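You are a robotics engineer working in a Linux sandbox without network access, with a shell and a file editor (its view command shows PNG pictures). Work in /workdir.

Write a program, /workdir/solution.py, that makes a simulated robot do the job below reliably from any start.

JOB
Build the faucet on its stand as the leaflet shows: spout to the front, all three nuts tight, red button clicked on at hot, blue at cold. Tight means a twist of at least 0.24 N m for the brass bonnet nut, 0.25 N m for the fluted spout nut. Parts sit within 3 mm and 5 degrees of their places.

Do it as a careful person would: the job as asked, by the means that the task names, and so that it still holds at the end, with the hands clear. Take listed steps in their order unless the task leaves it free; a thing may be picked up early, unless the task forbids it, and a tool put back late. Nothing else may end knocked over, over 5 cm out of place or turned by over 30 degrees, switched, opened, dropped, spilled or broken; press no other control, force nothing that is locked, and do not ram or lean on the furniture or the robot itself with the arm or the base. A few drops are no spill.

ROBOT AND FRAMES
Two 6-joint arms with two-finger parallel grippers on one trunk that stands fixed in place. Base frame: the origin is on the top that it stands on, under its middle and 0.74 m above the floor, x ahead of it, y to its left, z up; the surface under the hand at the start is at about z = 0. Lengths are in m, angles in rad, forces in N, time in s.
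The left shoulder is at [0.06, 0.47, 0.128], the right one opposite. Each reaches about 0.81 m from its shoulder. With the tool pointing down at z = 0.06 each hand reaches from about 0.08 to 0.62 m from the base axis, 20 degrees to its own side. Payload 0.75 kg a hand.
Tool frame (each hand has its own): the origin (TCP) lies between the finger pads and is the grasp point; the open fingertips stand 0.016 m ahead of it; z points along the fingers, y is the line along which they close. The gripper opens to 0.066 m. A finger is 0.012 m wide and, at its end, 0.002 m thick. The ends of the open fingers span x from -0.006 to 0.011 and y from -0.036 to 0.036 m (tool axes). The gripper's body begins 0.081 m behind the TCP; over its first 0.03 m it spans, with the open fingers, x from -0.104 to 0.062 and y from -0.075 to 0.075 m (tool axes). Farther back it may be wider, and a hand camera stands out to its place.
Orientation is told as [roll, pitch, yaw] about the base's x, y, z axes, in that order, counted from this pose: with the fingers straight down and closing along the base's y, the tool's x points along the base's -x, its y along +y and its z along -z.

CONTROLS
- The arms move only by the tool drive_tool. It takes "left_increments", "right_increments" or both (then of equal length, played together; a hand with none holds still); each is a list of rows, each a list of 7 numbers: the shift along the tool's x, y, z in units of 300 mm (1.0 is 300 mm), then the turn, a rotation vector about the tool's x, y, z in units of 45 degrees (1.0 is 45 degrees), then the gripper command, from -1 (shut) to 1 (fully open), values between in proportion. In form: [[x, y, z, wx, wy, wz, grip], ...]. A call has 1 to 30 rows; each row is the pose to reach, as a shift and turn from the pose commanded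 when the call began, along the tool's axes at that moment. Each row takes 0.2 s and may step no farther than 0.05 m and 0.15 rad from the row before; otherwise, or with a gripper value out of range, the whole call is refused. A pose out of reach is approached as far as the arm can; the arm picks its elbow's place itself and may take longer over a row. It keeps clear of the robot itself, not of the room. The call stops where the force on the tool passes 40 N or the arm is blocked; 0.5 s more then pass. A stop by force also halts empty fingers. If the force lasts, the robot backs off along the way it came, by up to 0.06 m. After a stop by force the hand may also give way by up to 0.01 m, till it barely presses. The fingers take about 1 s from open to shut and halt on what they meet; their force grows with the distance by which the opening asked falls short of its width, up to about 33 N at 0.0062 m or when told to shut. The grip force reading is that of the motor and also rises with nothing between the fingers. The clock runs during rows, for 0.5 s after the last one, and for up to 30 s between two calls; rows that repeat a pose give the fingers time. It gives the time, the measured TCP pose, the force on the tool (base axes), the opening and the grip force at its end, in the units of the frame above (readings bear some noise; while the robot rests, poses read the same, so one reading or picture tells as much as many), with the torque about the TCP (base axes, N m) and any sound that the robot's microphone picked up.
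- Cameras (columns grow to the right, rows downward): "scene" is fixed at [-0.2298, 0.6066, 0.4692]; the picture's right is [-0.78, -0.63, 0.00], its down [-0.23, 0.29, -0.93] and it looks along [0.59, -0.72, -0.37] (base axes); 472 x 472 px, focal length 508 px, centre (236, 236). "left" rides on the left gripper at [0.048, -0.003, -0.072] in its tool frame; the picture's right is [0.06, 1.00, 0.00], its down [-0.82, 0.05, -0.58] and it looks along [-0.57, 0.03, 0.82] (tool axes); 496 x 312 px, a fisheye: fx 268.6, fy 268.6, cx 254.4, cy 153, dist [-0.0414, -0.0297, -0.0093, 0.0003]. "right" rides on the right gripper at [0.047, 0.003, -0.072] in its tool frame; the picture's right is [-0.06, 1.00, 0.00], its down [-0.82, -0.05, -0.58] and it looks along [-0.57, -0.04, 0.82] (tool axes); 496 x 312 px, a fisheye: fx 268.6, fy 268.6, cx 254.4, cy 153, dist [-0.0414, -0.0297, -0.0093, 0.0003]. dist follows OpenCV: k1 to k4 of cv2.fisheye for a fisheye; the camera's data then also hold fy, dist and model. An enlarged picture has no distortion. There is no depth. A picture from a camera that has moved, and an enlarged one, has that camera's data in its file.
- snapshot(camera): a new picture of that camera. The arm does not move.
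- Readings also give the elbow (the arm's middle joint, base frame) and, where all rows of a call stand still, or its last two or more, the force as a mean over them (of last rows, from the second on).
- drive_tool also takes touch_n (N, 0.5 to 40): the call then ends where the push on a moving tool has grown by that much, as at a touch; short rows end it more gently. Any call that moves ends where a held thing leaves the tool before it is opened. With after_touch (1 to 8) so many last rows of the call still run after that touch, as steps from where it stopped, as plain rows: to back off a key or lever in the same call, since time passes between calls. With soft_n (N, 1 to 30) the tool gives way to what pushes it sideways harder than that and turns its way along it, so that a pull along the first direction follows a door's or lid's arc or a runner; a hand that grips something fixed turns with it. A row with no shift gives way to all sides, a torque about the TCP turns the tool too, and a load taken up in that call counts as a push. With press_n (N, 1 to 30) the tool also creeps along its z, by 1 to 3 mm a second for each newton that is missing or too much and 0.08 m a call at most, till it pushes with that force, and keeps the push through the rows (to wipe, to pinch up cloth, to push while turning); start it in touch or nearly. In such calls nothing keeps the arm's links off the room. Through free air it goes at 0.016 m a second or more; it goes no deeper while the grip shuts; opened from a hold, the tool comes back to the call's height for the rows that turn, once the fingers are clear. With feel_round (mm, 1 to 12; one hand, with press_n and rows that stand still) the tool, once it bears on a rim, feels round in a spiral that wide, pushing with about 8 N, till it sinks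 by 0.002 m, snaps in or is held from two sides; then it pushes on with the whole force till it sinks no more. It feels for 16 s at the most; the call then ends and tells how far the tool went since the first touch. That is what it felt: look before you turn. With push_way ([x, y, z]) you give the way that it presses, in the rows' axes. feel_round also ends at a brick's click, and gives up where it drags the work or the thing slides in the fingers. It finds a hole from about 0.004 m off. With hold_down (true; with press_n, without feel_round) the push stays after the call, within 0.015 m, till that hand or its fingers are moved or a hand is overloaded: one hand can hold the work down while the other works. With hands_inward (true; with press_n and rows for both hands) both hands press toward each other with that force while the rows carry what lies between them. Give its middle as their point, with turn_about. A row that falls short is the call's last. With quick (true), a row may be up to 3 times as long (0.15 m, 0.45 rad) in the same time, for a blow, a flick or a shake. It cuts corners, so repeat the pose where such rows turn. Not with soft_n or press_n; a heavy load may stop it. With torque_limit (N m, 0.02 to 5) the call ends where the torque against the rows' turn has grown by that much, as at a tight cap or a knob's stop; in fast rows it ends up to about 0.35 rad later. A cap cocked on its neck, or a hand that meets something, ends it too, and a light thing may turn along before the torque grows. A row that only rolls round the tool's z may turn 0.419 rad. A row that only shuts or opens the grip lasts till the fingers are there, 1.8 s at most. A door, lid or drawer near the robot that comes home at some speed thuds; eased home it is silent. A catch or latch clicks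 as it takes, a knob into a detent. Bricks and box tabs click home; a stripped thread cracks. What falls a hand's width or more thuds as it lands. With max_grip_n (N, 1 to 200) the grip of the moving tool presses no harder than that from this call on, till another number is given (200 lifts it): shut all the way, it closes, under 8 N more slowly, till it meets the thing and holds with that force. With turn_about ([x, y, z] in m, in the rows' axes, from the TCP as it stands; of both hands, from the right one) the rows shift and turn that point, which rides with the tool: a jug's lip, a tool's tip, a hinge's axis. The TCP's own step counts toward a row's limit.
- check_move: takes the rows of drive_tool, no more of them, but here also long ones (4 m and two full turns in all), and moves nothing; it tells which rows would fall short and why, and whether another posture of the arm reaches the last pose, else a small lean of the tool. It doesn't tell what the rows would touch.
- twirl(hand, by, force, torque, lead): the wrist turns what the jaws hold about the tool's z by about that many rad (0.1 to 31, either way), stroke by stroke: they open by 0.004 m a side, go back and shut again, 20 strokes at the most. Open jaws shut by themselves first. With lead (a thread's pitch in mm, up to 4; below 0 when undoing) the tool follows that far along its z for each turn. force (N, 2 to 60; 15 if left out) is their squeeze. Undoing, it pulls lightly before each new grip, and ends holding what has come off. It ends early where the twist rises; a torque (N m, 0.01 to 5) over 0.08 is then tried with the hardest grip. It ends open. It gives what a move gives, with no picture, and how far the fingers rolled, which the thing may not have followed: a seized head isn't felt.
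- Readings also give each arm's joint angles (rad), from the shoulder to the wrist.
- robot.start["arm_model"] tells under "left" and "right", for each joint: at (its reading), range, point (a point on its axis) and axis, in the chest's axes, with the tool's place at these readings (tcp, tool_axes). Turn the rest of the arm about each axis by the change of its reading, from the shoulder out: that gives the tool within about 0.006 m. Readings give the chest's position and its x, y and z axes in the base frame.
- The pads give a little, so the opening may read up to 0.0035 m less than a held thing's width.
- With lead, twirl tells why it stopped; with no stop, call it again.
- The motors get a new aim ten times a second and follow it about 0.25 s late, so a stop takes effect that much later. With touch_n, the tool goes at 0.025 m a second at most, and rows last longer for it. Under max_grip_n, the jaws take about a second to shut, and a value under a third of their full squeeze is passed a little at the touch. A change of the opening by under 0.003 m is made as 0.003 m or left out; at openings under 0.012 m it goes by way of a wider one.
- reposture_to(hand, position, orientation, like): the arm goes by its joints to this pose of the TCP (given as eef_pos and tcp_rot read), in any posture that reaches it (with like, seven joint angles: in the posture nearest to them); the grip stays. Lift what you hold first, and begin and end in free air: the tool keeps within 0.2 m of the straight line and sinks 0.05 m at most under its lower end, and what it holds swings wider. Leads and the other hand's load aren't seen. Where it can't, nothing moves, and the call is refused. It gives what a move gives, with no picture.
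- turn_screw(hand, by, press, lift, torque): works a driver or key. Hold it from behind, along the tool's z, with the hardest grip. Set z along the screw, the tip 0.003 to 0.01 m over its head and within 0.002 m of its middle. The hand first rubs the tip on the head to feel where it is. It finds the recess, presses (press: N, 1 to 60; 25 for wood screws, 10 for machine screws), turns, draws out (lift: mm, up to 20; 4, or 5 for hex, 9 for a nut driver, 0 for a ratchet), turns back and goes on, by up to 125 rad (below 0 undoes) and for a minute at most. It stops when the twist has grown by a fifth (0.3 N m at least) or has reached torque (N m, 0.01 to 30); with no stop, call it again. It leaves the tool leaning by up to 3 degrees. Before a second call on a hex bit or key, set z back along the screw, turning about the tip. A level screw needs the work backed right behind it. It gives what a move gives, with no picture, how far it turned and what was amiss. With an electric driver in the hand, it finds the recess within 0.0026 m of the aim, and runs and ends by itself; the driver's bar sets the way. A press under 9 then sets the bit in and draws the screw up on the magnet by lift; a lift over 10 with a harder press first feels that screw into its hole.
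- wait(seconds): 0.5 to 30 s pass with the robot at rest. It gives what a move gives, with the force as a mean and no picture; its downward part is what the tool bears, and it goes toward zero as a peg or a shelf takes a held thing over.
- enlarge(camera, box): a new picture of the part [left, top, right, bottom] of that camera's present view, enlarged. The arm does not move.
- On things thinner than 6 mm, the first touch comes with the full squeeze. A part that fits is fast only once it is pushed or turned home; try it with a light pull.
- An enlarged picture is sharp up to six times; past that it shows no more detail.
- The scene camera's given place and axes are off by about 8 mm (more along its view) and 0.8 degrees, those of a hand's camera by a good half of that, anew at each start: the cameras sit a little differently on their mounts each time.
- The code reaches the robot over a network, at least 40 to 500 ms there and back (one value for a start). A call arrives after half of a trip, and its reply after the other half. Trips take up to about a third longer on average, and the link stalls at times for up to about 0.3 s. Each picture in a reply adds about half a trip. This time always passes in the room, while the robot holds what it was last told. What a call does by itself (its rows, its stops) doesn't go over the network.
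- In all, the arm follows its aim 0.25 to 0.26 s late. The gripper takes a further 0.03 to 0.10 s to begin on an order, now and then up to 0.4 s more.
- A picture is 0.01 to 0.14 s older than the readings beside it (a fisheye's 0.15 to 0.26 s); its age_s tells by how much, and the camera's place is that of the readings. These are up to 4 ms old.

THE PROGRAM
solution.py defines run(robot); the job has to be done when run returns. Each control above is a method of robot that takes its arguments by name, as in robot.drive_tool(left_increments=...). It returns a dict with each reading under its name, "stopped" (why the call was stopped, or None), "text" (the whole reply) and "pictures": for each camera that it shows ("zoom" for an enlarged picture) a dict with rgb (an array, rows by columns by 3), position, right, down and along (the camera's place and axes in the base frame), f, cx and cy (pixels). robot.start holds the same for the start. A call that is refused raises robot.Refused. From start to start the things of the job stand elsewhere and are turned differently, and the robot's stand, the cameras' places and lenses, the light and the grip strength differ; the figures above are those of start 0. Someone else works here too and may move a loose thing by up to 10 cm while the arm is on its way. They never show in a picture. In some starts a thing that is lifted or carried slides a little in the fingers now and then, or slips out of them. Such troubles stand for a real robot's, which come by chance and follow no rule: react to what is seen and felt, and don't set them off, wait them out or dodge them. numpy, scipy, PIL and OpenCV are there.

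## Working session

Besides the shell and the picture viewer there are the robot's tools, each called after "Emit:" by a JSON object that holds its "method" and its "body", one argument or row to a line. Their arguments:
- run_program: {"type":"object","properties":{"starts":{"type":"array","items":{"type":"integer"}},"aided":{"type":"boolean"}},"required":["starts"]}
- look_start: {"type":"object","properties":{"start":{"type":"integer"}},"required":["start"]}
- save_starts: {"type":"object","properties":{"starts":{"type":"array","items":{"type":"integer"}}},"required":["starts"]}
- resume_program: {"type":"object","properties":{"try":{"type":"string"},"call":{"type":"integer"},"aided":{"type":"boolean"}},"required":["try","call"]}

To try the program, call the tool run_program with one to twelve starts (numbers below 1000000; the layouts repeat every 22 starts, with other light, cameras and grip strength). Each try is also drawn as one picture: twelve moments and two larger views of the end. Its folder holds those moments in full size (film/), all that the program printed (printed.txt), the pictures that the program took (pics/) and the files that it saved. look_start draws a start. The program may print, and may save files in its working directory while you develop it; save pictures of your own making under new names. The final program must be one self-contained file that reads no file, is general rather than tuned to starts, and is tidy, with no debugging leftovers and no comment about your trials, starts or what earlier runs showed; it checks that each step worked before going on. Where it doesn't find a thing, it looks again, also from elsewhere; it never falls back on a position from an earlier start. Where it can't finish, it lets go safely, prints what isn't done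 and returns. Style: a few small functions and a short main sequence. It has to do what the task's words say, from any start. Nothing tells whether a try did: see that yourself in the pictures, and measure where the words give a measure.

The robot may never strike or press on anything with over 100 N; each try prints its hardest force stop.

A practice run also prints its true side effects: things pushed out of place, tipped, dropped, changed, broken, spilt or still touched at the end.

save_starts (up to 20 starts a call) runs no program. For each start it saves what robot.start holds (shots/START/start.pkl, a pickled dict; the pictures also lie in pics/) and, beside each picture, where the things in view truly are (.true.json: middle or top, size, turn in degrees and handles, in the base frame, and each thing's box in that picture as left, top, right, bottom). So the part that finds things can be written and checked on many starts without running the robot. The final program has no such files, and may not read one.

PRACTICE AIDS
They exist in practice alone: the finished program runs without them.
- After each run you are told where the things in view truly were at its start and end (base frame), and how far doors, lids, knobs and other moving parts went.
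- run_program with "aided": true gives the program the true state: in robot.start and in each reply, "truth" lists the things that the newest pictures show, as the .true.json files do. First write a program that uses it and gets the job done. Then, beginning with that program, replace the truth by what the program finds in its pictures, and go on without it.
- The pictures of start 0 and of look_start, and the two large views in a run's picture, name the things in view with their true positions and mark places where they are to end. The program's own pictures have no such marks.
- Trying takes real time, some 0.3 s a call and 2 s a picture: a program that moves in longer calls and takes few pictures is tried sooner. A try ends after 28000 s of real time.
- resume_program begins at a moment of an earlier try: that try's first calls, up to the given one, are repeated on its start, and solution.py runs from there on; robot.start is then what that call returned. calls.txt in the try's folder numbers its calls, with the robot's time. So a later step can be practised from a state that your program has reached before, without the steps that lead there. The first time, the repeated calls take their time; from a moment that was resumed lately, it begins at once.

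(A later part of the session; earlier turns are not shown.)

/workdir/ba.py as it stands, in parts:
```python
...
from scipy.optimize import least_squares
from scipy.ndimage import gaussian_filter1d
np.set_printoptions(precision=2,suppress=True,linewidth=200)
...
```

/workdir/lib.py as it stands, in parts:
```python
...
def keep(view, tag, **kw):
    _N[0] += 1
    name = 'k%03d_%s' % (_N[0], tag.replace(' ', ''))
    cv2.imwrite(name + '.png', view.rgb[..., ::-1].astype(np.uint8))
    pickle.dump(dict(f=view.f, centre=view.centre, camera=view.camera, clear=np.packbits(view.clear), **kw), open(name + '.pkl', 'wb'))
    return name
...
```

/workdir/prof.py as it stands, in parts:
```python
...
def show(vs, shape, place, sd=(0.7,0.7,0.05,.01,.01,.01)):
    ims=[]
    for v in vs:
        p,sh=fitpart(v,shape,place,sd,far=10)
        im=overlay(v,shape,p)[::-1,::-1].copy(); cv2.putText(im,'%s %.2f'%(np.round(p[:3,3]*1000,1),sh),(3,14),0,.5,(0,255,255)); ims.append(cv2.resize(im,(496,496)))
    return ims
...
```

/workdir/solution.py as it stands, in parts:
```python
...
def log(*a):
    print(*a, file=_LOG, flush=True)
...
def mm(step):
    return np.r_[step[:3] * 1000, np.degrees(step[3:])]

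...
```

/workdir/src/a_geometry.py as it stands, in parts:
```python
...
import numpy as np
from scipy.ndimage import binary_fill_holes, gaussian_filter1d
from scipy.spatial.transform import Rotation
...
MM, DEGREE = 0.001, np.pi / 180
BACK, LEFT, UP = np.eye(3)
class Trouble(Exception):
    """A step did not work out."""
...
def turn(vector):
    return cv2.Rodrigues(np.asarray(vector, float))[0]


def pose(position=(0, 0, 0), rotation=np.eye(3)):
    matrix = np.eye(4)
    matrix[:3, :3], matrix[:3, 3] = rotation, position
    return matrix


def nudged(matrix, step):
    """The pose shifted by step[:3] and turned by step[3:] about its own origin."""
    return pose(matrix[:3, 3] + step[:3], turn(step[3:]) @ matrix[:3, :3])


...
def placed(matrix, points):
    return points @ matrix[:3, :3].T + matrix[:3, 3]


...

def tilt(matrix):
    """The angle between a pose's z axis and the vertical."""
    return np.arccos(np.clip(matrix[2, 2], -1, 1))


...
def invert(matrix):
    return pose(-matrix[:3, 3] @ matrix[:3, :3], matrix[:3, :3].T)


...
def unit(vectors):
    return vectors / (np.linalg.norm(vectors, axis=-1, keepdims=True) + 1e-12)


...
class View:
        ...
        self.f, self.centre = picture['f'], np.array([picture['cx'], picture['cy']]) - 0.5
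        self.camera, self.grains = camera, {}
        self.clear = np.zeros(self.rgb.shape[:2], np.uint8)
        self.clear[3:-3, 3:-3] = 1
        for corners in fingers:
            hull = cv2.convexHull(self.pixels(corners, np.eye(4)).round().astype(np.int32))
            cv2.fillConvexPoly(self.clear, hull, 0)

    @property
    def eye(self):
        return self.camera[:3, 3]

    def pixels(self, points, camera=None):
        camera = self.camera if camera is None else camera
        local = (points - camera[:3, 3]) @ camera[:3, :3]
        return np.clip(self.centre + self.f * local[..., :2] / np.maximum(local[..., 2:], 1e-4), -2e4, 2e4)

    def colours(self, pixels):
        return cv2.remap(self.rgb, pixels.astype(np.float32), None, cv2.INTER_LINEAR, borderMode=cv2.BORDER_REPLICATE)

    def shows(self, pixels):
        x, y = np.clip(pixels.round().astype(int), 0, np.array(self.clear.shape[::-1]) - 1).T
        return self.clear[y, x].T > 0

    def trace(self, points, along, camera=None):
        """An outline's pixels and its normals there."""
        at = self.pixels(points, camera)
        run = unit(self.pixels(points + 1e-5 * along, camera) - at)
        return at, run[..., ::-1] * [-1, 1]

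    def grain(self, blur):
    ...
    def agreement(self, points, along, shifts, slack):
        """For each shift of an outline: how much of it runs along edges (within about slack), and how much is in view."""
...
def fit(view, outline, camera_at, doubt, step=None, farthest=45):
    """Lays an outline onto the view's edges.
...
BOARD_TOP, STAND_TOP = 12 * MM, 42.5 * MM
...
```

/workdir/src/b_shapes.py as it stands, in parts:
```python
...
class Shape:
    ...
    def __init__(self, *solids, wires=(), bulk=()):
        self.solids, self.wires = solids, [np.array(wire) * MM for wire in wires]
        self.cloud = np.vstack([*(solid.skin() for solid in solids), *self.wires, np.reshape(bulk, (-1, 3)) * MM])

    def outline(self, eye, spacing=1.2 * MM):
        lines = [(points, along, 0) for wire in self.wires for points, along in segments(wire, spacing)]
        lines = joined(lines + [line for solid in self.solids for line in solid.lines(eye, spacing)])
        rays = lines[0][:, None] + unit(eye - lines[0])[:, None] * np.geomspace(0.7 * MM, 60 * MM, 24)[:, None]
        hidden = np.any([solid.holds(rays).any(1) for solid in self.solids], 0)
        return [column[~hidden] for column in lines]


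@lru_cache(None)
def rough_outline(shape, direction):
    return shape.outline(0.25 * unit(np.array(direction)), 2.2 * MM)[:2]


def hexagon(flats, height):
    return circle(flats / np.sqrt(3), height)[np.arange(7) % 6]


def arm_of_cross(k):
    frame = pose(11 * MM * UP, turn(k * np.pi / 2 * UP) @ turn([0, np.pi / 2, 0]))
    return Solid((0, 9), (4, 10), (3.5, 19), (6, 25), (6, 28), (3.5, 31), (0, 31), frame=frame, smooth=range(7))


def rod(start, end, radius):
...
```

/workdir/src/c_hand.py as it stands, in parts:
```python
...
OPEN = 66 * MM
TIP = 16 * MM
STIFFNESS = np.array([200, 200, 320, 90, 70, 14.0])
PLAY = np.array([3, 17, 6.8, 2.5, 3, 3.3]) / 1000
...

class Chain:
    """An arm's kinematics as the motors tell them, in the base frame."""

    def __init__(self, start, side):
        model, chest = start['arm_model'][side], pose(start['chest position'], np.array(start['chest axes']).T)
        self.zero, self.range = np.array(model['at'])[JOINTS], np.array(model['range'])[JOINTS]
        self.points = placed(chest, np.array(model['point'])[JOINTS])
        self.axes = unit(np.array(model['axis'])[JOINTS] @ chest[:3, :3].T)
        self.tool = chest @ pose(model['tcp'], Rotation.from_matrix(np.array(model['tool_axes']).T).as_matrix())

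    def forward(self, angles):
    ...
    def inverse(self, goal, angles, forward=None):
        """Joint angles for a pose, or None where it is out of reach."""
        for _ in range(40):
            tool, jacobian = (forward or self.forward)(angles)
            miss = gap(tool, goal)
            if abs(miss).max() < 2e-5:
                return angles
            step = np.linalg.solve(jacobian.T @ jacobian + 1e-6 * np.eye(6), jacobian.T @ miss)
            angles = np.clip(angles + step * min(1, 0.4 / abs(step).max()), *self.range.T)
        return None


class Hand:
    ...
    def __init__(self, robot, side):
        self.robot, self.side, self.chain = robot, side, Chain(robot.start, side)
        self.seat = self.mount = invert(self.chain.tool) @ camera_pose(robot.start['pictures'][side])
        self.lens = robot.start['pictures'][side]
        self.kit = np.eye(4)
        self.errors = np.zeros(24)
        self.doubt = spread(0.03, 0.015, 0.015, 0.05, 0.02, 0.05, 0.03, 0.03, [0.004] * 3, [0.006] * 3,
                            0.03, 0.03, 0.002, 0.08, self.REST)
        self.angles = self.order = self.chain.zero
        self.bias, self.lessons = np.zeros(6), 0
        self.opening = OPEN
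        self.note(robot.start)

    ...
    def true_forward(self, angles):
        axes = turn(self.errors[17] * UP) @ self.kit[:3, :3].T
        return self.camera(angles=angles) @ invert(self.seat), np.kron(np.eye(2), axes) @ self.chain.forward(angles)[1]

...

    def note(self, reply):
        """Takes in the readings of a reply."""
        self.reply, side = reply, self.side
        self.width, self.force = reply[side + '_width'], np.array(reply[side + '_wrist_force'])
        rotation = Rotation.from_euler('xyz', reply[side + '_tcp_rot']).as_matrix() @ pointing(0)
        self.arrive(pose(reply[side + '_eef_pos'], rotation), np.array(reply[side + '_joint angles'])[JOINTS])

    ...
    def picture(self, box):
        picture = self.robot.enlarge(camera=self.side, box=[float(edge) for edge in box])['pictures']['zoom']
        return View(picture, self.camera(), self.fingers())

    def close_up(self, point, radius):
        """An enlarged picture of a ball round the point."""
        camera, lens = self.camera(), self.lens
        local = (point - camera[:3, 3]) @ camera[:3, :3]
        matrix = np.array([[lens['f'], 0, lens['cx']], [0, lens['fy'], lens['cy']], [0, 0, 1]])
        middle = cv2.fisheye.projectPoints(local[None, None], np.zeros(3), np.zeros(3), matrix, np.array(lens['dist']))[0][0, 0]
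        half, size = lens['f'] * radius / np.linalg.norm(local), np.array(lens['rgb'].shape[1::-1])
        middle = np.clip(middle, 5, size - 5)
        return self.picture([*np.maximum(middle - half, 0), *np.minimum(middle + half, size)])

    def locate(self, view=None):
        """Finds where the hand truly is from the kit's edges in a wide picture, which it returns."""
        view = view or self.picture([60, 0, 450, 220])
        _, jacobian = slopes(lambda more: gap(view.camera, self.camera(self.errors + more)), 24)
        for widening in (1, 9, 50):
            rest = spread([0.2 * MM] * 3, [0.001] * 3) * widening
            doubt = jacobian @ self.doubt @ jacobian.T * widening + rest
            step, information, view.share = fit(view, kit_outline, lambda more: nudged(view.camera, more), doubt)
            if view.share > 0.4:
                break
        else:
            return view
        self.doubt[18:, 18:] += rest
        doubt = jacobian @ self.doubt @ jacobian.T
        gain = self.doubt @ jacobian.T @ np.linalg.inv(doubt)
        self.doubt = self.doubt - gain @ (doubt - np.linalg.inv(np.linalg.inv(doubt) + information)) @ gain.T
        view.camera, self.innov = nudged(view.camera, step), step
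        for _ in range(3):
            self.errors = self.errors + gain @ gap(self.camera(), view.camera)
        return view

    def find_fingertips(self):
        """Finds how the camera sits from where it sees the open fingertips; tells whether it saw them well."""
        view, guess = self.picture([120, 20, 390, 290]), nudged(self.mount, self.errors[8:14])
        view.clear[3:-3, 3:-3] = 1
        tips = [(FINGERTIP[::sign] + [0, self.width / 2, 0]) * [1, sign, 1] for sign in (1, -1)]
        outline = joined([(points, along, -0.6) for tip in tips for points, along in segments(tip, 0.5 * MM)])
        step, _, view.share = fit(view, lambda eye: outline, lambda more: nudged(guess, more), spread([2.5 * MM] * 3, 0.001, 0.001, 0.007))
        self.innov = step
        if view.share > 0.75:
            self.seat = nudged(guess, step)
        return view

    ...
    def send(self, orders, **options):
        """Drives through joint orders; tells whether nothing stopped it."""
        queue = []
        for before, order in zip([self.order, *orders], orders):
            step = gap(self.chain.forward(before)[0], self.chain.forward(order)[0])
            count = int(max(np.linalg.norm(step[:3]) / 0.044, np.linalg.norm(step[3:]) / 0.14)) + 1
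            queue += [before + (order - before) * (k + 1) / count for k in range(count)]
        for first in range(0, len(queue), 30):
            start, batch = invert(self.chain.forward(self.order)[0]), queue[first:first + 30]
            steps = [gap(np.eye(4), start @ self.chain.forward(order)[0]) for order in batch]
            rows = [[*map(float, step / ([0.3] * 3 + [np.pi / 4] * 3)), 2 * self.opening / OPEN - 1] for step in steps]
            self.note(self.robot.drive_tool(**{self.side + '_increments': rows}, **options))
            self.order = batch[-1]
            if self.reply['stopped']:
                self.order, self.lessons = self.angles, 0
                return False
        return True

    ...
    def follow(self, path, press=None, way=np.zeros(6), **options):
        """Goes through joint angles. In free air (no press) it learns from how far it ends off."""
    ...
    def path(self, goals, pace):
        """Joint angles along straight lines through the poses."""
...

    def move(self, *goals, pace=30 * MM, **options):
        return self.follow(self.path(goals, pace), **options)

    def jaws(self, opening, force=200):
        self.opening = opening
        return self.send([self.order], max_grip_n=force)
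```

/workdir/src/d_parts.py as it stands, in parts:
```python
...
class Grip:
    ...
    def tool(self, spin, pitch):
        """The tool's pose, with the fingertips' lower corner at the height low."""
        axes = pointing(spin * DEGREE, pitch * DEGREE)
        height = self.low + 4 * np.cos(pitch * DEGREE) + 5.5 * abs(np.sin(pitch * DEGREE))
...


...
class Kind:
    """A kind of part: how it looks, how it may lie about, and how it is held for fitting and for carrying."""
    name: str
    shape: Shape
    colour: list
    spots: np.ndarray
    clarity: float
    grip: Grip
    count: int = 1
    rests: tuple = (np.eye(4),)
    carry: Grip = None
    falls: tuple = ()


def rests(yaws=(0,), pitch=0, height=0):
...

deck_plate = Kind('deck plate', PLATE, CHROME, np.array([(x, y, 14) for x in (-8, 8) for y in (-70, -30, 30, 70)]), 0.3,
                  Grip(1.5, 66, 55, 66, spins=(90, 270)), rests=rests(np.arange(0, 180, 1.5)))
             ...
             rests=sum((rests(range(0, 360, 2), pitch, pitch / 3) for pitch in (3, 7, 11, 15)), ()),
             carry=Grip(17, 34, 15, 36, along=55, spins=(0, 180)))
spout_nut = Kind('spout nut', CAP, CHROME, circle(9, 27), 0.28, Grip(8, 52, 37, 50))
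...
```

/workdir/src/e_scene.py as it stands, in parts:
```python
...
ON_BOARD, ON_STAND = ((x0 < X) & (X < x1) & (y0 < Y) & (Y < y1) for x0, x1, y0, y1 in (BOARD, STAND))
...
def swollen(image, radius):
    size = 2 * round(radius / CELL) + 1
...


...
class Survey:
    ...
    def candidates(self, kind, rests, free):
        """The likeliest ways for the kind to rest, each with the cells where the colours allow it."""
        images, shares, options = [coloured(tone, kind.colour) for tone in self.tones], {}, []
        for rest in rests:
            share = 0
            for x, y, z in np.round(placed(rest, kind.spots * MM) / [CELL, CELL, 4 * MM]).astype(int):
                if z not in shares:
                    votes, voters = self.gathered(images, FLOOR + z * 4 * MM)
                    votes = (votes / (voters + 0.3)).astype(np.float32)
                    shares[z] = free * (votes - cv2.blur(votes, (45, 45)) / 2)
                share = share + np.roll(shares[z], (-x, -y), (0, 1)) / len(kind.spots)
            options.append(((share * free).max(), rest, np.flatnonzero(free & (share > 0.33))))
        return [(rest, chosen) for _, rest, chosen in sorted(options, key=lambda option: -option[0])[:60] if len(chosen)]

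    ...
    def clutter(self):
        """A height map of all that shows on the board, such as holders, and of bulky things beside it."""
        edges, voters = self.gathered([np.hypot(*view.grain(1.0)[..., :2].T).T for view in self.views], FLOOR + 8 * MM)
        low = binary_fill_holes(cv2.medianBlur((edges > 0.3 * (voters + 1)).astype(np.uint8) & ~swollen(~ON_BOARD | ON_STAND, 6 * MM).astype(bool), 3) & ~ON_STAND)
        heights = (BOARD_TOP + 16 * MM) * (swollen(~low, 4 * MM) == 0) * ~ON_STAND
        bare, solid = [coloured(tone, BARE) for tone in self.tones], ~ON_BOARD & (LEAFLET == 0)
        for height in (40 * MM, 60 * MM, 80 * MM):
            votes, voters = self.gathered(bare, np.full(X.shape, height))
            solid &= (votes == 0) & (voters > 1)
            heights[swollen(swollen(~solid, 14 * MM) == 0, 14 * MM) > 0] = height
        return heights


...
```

View /workdir/v/a.png

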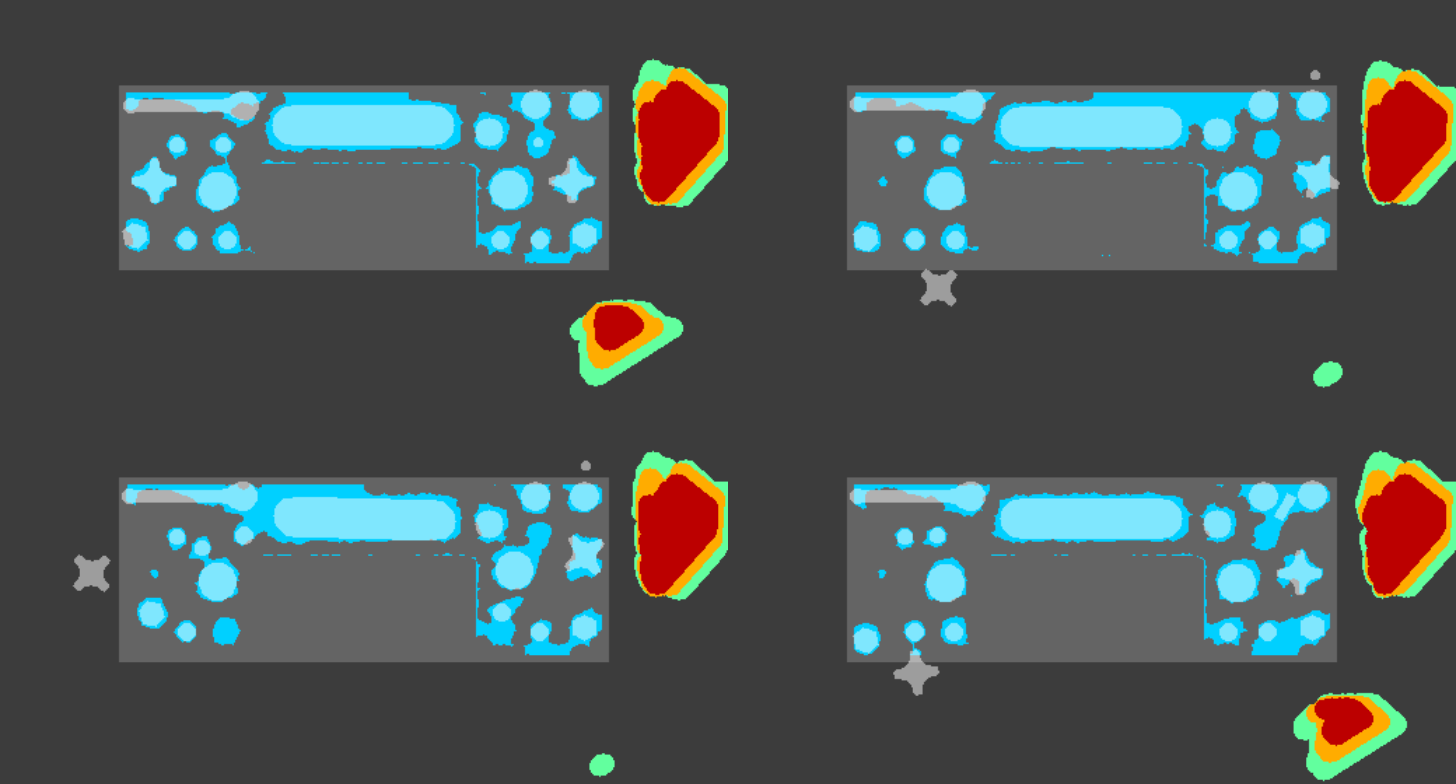

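```bash
cd /workdir; python3 - <<'E'
s=open('src/e_scene.py').read()
s=s.replace("cv2.blur(votes, (45, 45)) / 2)","cv2.blur(votes, (45, 45)) / 3)").replace("share > 0.33","share > 0.3")
a=s.index("        low = binary_fill_holes");b=s.index("        bare, solid")
s=s[:a]+'''        low = cv2.medianBlur((edges > 0.3 * (voters + 1)).astype(np.uint8), 3) > 0
        low &= swollen(~ON_BOARD | ON_STAND, 8 * MM) == 0
        heights = (BOARD_TOP + 16 * MM) * (swollen(swollen(low, 4 * MM) == 0, 8 * MM) == 0)
'''+s[b:]
open('src/e_scene.py','w').write(s)
s=open('src/a_geometry.py').read().replace("import binary_fill_holes, gaussian_filter1d","import gaussian_filter1d"); open('src/a_geometry.py','w').write(s)

s=open('src/d_parts.py').read()
s=s.replace("(x, y, 14) for x in (-8, 8) for y in (-70, -30, 30, 70)","(x, y, 12) for x in (-19, 19) for y in (-110, -40, 40, 110)")
s=s.replace("    falls: tuple = ()\n","    falls: tuple = ()\n    droop: float = 0\n").replace("along=55, spins=(0, 180)))","along=55, spins=(0, 180)), droop=11)")
open('src/d_parts.py','w').write(s)

s=open('src/b_shapes.py').read()
s=s.replace('''@lru_cache(None)
def rough_outline''','''def match(view, shape, place, shifts, turns, doubt, slack=0.5 * MM):
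    """The shape's pose near place that suits the view best, and how clearly it shows there."""
    def clarity(at, shifts):
        points, along, _ = shape.outline(placed(invert(at), view.eye))
        agreeing, seen = view.agreement(placed(at, points), along @ at[:3, :3].T, shifts, slack)
        return agreeing / np.maximum(seen, 0.3)

    scores = np.array([clarity(nudged(place, np.r_[0, 0, 0, vector]), shifts) - 0.05 * np.linalg.norm(vector) for vector in turns])
    best_turn, best_shift = np.unravel_index(scores.argmax(), scores.shape)
    place = nudged(place, np.r_[shifts[best_shift], turns[best_turn]])
    pixels = view.f * slack / np.linalg.norm(place[:3, 3] - view.eye)
    step, _, _ = fit(view, shape.outline, lambda more: invert(nudged(place, more)) @ view.camera, doubt, farthest=2 * pixels + 1)
    place = nudged(place, step)
    return place, clarity(place, np.zeros((1, 3)))[0]


@lru_cache(None)
def rough_outline''')
s=s.replace("np.reshape(bulk, (-1, 3)) * MM])\n","np.reshape(bulk, (-1, 3)) * MM])\n        self.size = np.linalg.norm(self.cloud, axis=1).max()\n")
open('src/b_shapes.py','w').write(s)

s=open('src/c_hand.py').read()
s=s.replace('''            angles = np.clip(angles + step * min(1, 0.4 / abs(step).max()), *self.range.T)
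        return None''','''            angles = angles + step * min(1, 0.4 / abs(step).max())
            angles = np.r_[np.clip(angles[:5], *self.range[:5].T), wrapped(angles[5])]
        return None''').replace("                return angles\n","                return angles if abs(angles[5]) < self.range[5, 1] else None\n")
s=s.replace('''

class Chain:''','''

@lru_cache(None)
def gripper(opening):
    """Points on the fingers, the gripper's body and the camera, in the tool's frame; the fingertips come first."""
    fingers = [(x, sign * (opening / MM / 2 + y), 16.5 - back) for back in range(0, 97, 6) for sign in (1, -1)
               for x in np.linspace(max(-4 - 0.17 * back, -14), min(8 + 0.27 * back, 19), 5)
               for y in np.linspace(0, min(2.8 + 0.46 * back, 42), 3)]
    body = [(x, y, z) for x in np.linspace(-104, 62, 15) for y in np.linspace(-75, 75, 13) for z in (-81, -115)]
    camera = [(x, y, z) for x in (32, 45, 58, 70) for y in (-22, -7, 7, 22) for z in (-60, -85)]
    return np.array(fingers + body + camera) * MM


class Chain:''')
s=s.replace('''    def note(self, reply):''','''    @property
    def shoulder(self):
        return placed(pose(self.errors[14:17], turn(self.errors[17] * UP)) @ invert(self.kit), self.chain.points[1])

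    def arm(self, tool):
        """From the shoulder to the wrist, for a pose of the tool."""
        return placed(tool, -WRIST * UP) - self.shoulder

    def within_reach(self, tool):
        """The pose, drawn in toward the shoulder if need be."""
        arm = self.arm(tool)
        excess = np.hypot(*arm[:2]) - np.sqrt(REACH ** 2 - arm[2] ** 2)
        return pose(tool[:3, 3] - max(excess, 0) * unit(arm * [1, 1, 0]), tool[:3, :3])

    def note(self, reply):''')
s=s.replace("TIP = 16 * MM\n","WRIST, REACH = 0.2, 0.596\n")
a=s.index("    def close_up(");b=s.index("    def locate(")
s=s[:a]+'''    def close_up(self, points, margin=10 * MM):
        """An enlarged picture of the points, as far as they lie round the fingers."""
        camera, lens = self.camera(), self.lens
        local = (points - camera[:3, 3]) @ camera[:3, :3]
        matrix = np.array([[lens['f'], 0, lens['cx']], [0, lens['fy'], lens['cy']], [0, 0, 1]])
        pixels = cv2.fisheye.projectPoints(local[None], np.zeros(3), np.zeros(3), matrix, np.array(lens['dist']))[0][0]
        margin *= lens['f'] / np.linalg.norm(local, axis=1).min()
        return self.picture([*np.clip(pixels.min(0) - margin, (100, 0), (370, 270)), *np.clip(pixels.max(0) + margin, (140, 40), (410, 310))])

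'''+s[b:]
s=s.replace('''    def locate(self, view=None):''','''    def locate(self):''').replace("view = view or self.picture","view = self.picture")
s=s.replace('''            step, information, view.share = fit(view, kit_outline, lambda more: nudged(view.camera, more), doubt)
            if view.share > 0.4:
                break
        else:
            return view''','''            step, information, share = fit(view, kit_outline, lambda more: nudged(view.camera, more), doubt)
            if share > 0.4:
                break
        else:
            log('  LOCATE FAILED %.2f' % share, keep(view, 'locate'))  #D
            return None
        if widening > 1 or np.linalg.norm(step[:3]) > 2.5 * MM or share < 0.55: log('   locate', widening, '%.2f' % share, mm(step))  #D''')
s=s.replace('"""Finds where the hand truly is from the kit\'s edges in a wide picture, which it returns."""','"""Finds where the hand truly is from the kit\'s edges in a wide picture; returns that, or None if they did not show."""')
s=s.replace("view.camera, self.innov = nudged(view.camera, step), step","view.camera = nudged(view.camera, step)")
s=s.replace("step, _, view.share = fit(view, lambda eye","step, _, share = fit(view, lambda eye").replace('''        self.innov = step
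        if view.share > 0.75:
            self.seat = nudged(guess, step)
        return view''','''        log('   tips %.2f' % share, mm(step))  #D
        if share > 0.75:
            self.seat = nudged(guess, step)
        return share > 0.75''')
s=s.replace('''    def move(self, *goals, pace=30 * MM, **options):
        return self.follow(self.path(goals, pace), **options)

    def jaws(self, opening, force=200):
        self.opening = opening
        return self.send([self.order], max_grip_n=force)''','''    def move(self, *goals, pace=30 * MM, press=None):
        if not self.follow(self.path(goals, pace), press):
            raise Trouble(f'the {self.side} hand was stopped: {self.reply["stopped"]}')

    def jaws(self, opening):
        self.opening = opening
        self.send([self.order])
        self.send([self.order] * 2)

    def downward(self):
        """The way that the joints turn when the hand sinks."""
        return np.clip(2 * np.linalg.solve(self.true_forward(self.angles)[1], [0, 0, -1, 0, 0, 0]), -1, 1)''')
s=s.replace("            self.order = batch[-1]\n","            self.order = batch[-1]\n            self.snaps += 'snap' in self.reply['text'] or 'click' in self.reply['text']\n")
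s=s.replace("        self.opening = OPEN\n","        self.opening, self.load, self.snaps = OPEN, None, 0\n")
open('src/c_hand.py','w').write(s)
s=open('src/a_geometry.py').read()
s=s.replace('''def tilt(matrix):''','''def wrapped(angle, period=2 * np.pi):
    return (angle + period / 2) % period - period / 2


def tilt(matrix):''')
open('src/a_geometry.py','w').write(s)
E
grep -h "heard" runs/04[0-3]*/dev.log | head -3; grep -rh "stopped\|left the" runs/03*/dev.log | sort | uniq | head -5 | cut -c1-330
```

```text
   #801 drive_tool: heard: snap
   #519 drive_tool: stopped in row 2 (right hand): the held thing left the tool; the commanded pose is now the measured one
  pic [ 0.73 -0.37  0.18 -0.02 -0.01  0.01] ['stopped', 'text', '1.99 times; it has an f, cx and cy of its own'] [ 0.34 -0.15  0.25]
  pic [ 0.83 -0.37  0.18 -0.03 -0.01  0.02] ['stopped', 'text', '1.99 times; it has an f, cx and cy of its own'] [ 0.34 -0.15  0.25]
  pic [-0.67  0.44  0.16  0.02  0.05  0.01] ['stopped', 'text', '1.99 times; it has an f, cx and cy of its own'] [ 0.34 -0.2   0.25]
  pic [-0.78  0.44  0.16  0.02  0.06  0.01] ['stopped', 'text', '1.99 times; it has an f, cx and cy of its own'] [ 0.34 -0.2   0.25]
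```

```bash
cd /workdir && ls && ls src && wc -l src/*.py dev.py && cat mk.sh && cat dev.py
```

```text
D.pkl
__pycache__
an1.py
ba.py
ba2.py
base.py
dev.py
e1.py
e2.py
e3.py
e4.py
e5.py
e6.py
ex.py
fnd.py
kin.py
km.pkl
km.py
km2.py
lagan.py
lagan2.py
lagan3.py
lagan4.py
lagan5.py
lagan6.py
lg
lib.py
mk.sh
mont.py
ov.py
ovl.py
pics
plot.py
prof.py
runs
sh.sh
shots
side.py
solution.py
src
st.py
start0
t1.py
t2.py
t3.py
v
a_geometry.py
b_shapes.py
c_hand.py
d_parts.py
e_scene.py
  275 src/a_geometry.py
  125 src/b_shapes.py
  257 src/c_hand.py
   88 src/d_parts.py
  134 src/e_scene.py
   43 dev.py
  922 total
#!/bin/bash
# usage: mk.sh [experiment.py]   dev build;  mk.sh final  strips the lines marked #D
cd /workdir; cat src/[a-z]_*.py dev.py > lib.py
if [ "$1" = final ]; then cat src/[a-z]_*.py | grep -v '#D$' > solution.py; else cat lib.py "$@" > solution.py; fi; python3 -m py_compile solution.py


# ---- development aids
import pickle, time, os
np.set_printoptions(precision=2, suppress=True, linewidth=200)
_LOG = open('dev.log', 'w') if __name__ != 'lib' else None
def log(*a):
    print(*a, file=_LOG, flush=True)
_N = [0]
def keep(view, tag, **kw):
    _N[0] += 1
    name = 'k%03d_%s' % (_N[0], tag.replace(' ', ''))
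    cv2.imwrite(name + '.png', view.rgb[..., ::-1].astype(np.uint8))
    pickle.dump(dict(f=view.f, centre=view.centre, camera=view.camera, clear=np.packbits(view.clear), **kw), open(name + '.pkl', 'wb'))
    return name
def mm(step):
    return np.r_[step[:3] * 1000, np.degrees(step[3:])].round(1)
def brief(p):
    return '(%.1f %.1f %.1f y%.0f t%.1f)' % (*p[:3, 3] * 1000, np.degrees(bearing(p[:, 0] if p[2, 2] > 0.5 else p[:, 2])), np.degrees(tilt(p)))
def brieft(p):
    return '(%.1f %.1f %.1f h%.0f l%.0f)' % (*p[:3, 3] * 1000, np.degrees(bearing(-p[:, 0])), 180 - np.degrees(tilt(p)))

class Spy:
    """Counts calls, logs texts."""
    def __init__(self, robot, n=0):
        self._r, self.n, self.start, self.Refused, self.truth = robot, n, robot.start, robot.Refused, robot.start.get('truth')
    def __getattr__(self, name):
        f = getattr(self._r, name)
        def call(**kw):
            r = f(**kw); self.n += 1
            if r.get('truth'): self.truth = r['truth']
            extra = [l for l in r['text'].split('\n') if not l.startswith(('time', 'left_', 'right_', 'chest', 'truth', 'stops so far', 'left joints allow', 'right joints allow')) and name != 'enlarge']
            if extra: log('   #%d %s:' % (self.n, name), ' | '.join(extra)[:400])
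            return r
        return call
def draw(view, shape, place):
    cam = invert(place) @ view.camera
    px = view.pixels(shape.outline(cam[:3, 3])[0], cam)
    im = np.ascontiguousarray(view.rgb.astype(np.uint8)[..., ::-1])
    for p in px[view.shows(px)]: cv2.circle(im, tuple(int(t) for t in np.round(p * 8)), 8, (0, 255, 0), -1, cv2.LINE_AA, 3)
    return im
def keep_fit(view, tag, shape, place, **kw):
    name = keep(view, tag, place=place, **kw); cv2.imwrite('o' + name[1:] + '.jpg', draw(view, shape, place)[::-1, ::-1]); return name[:4]
```

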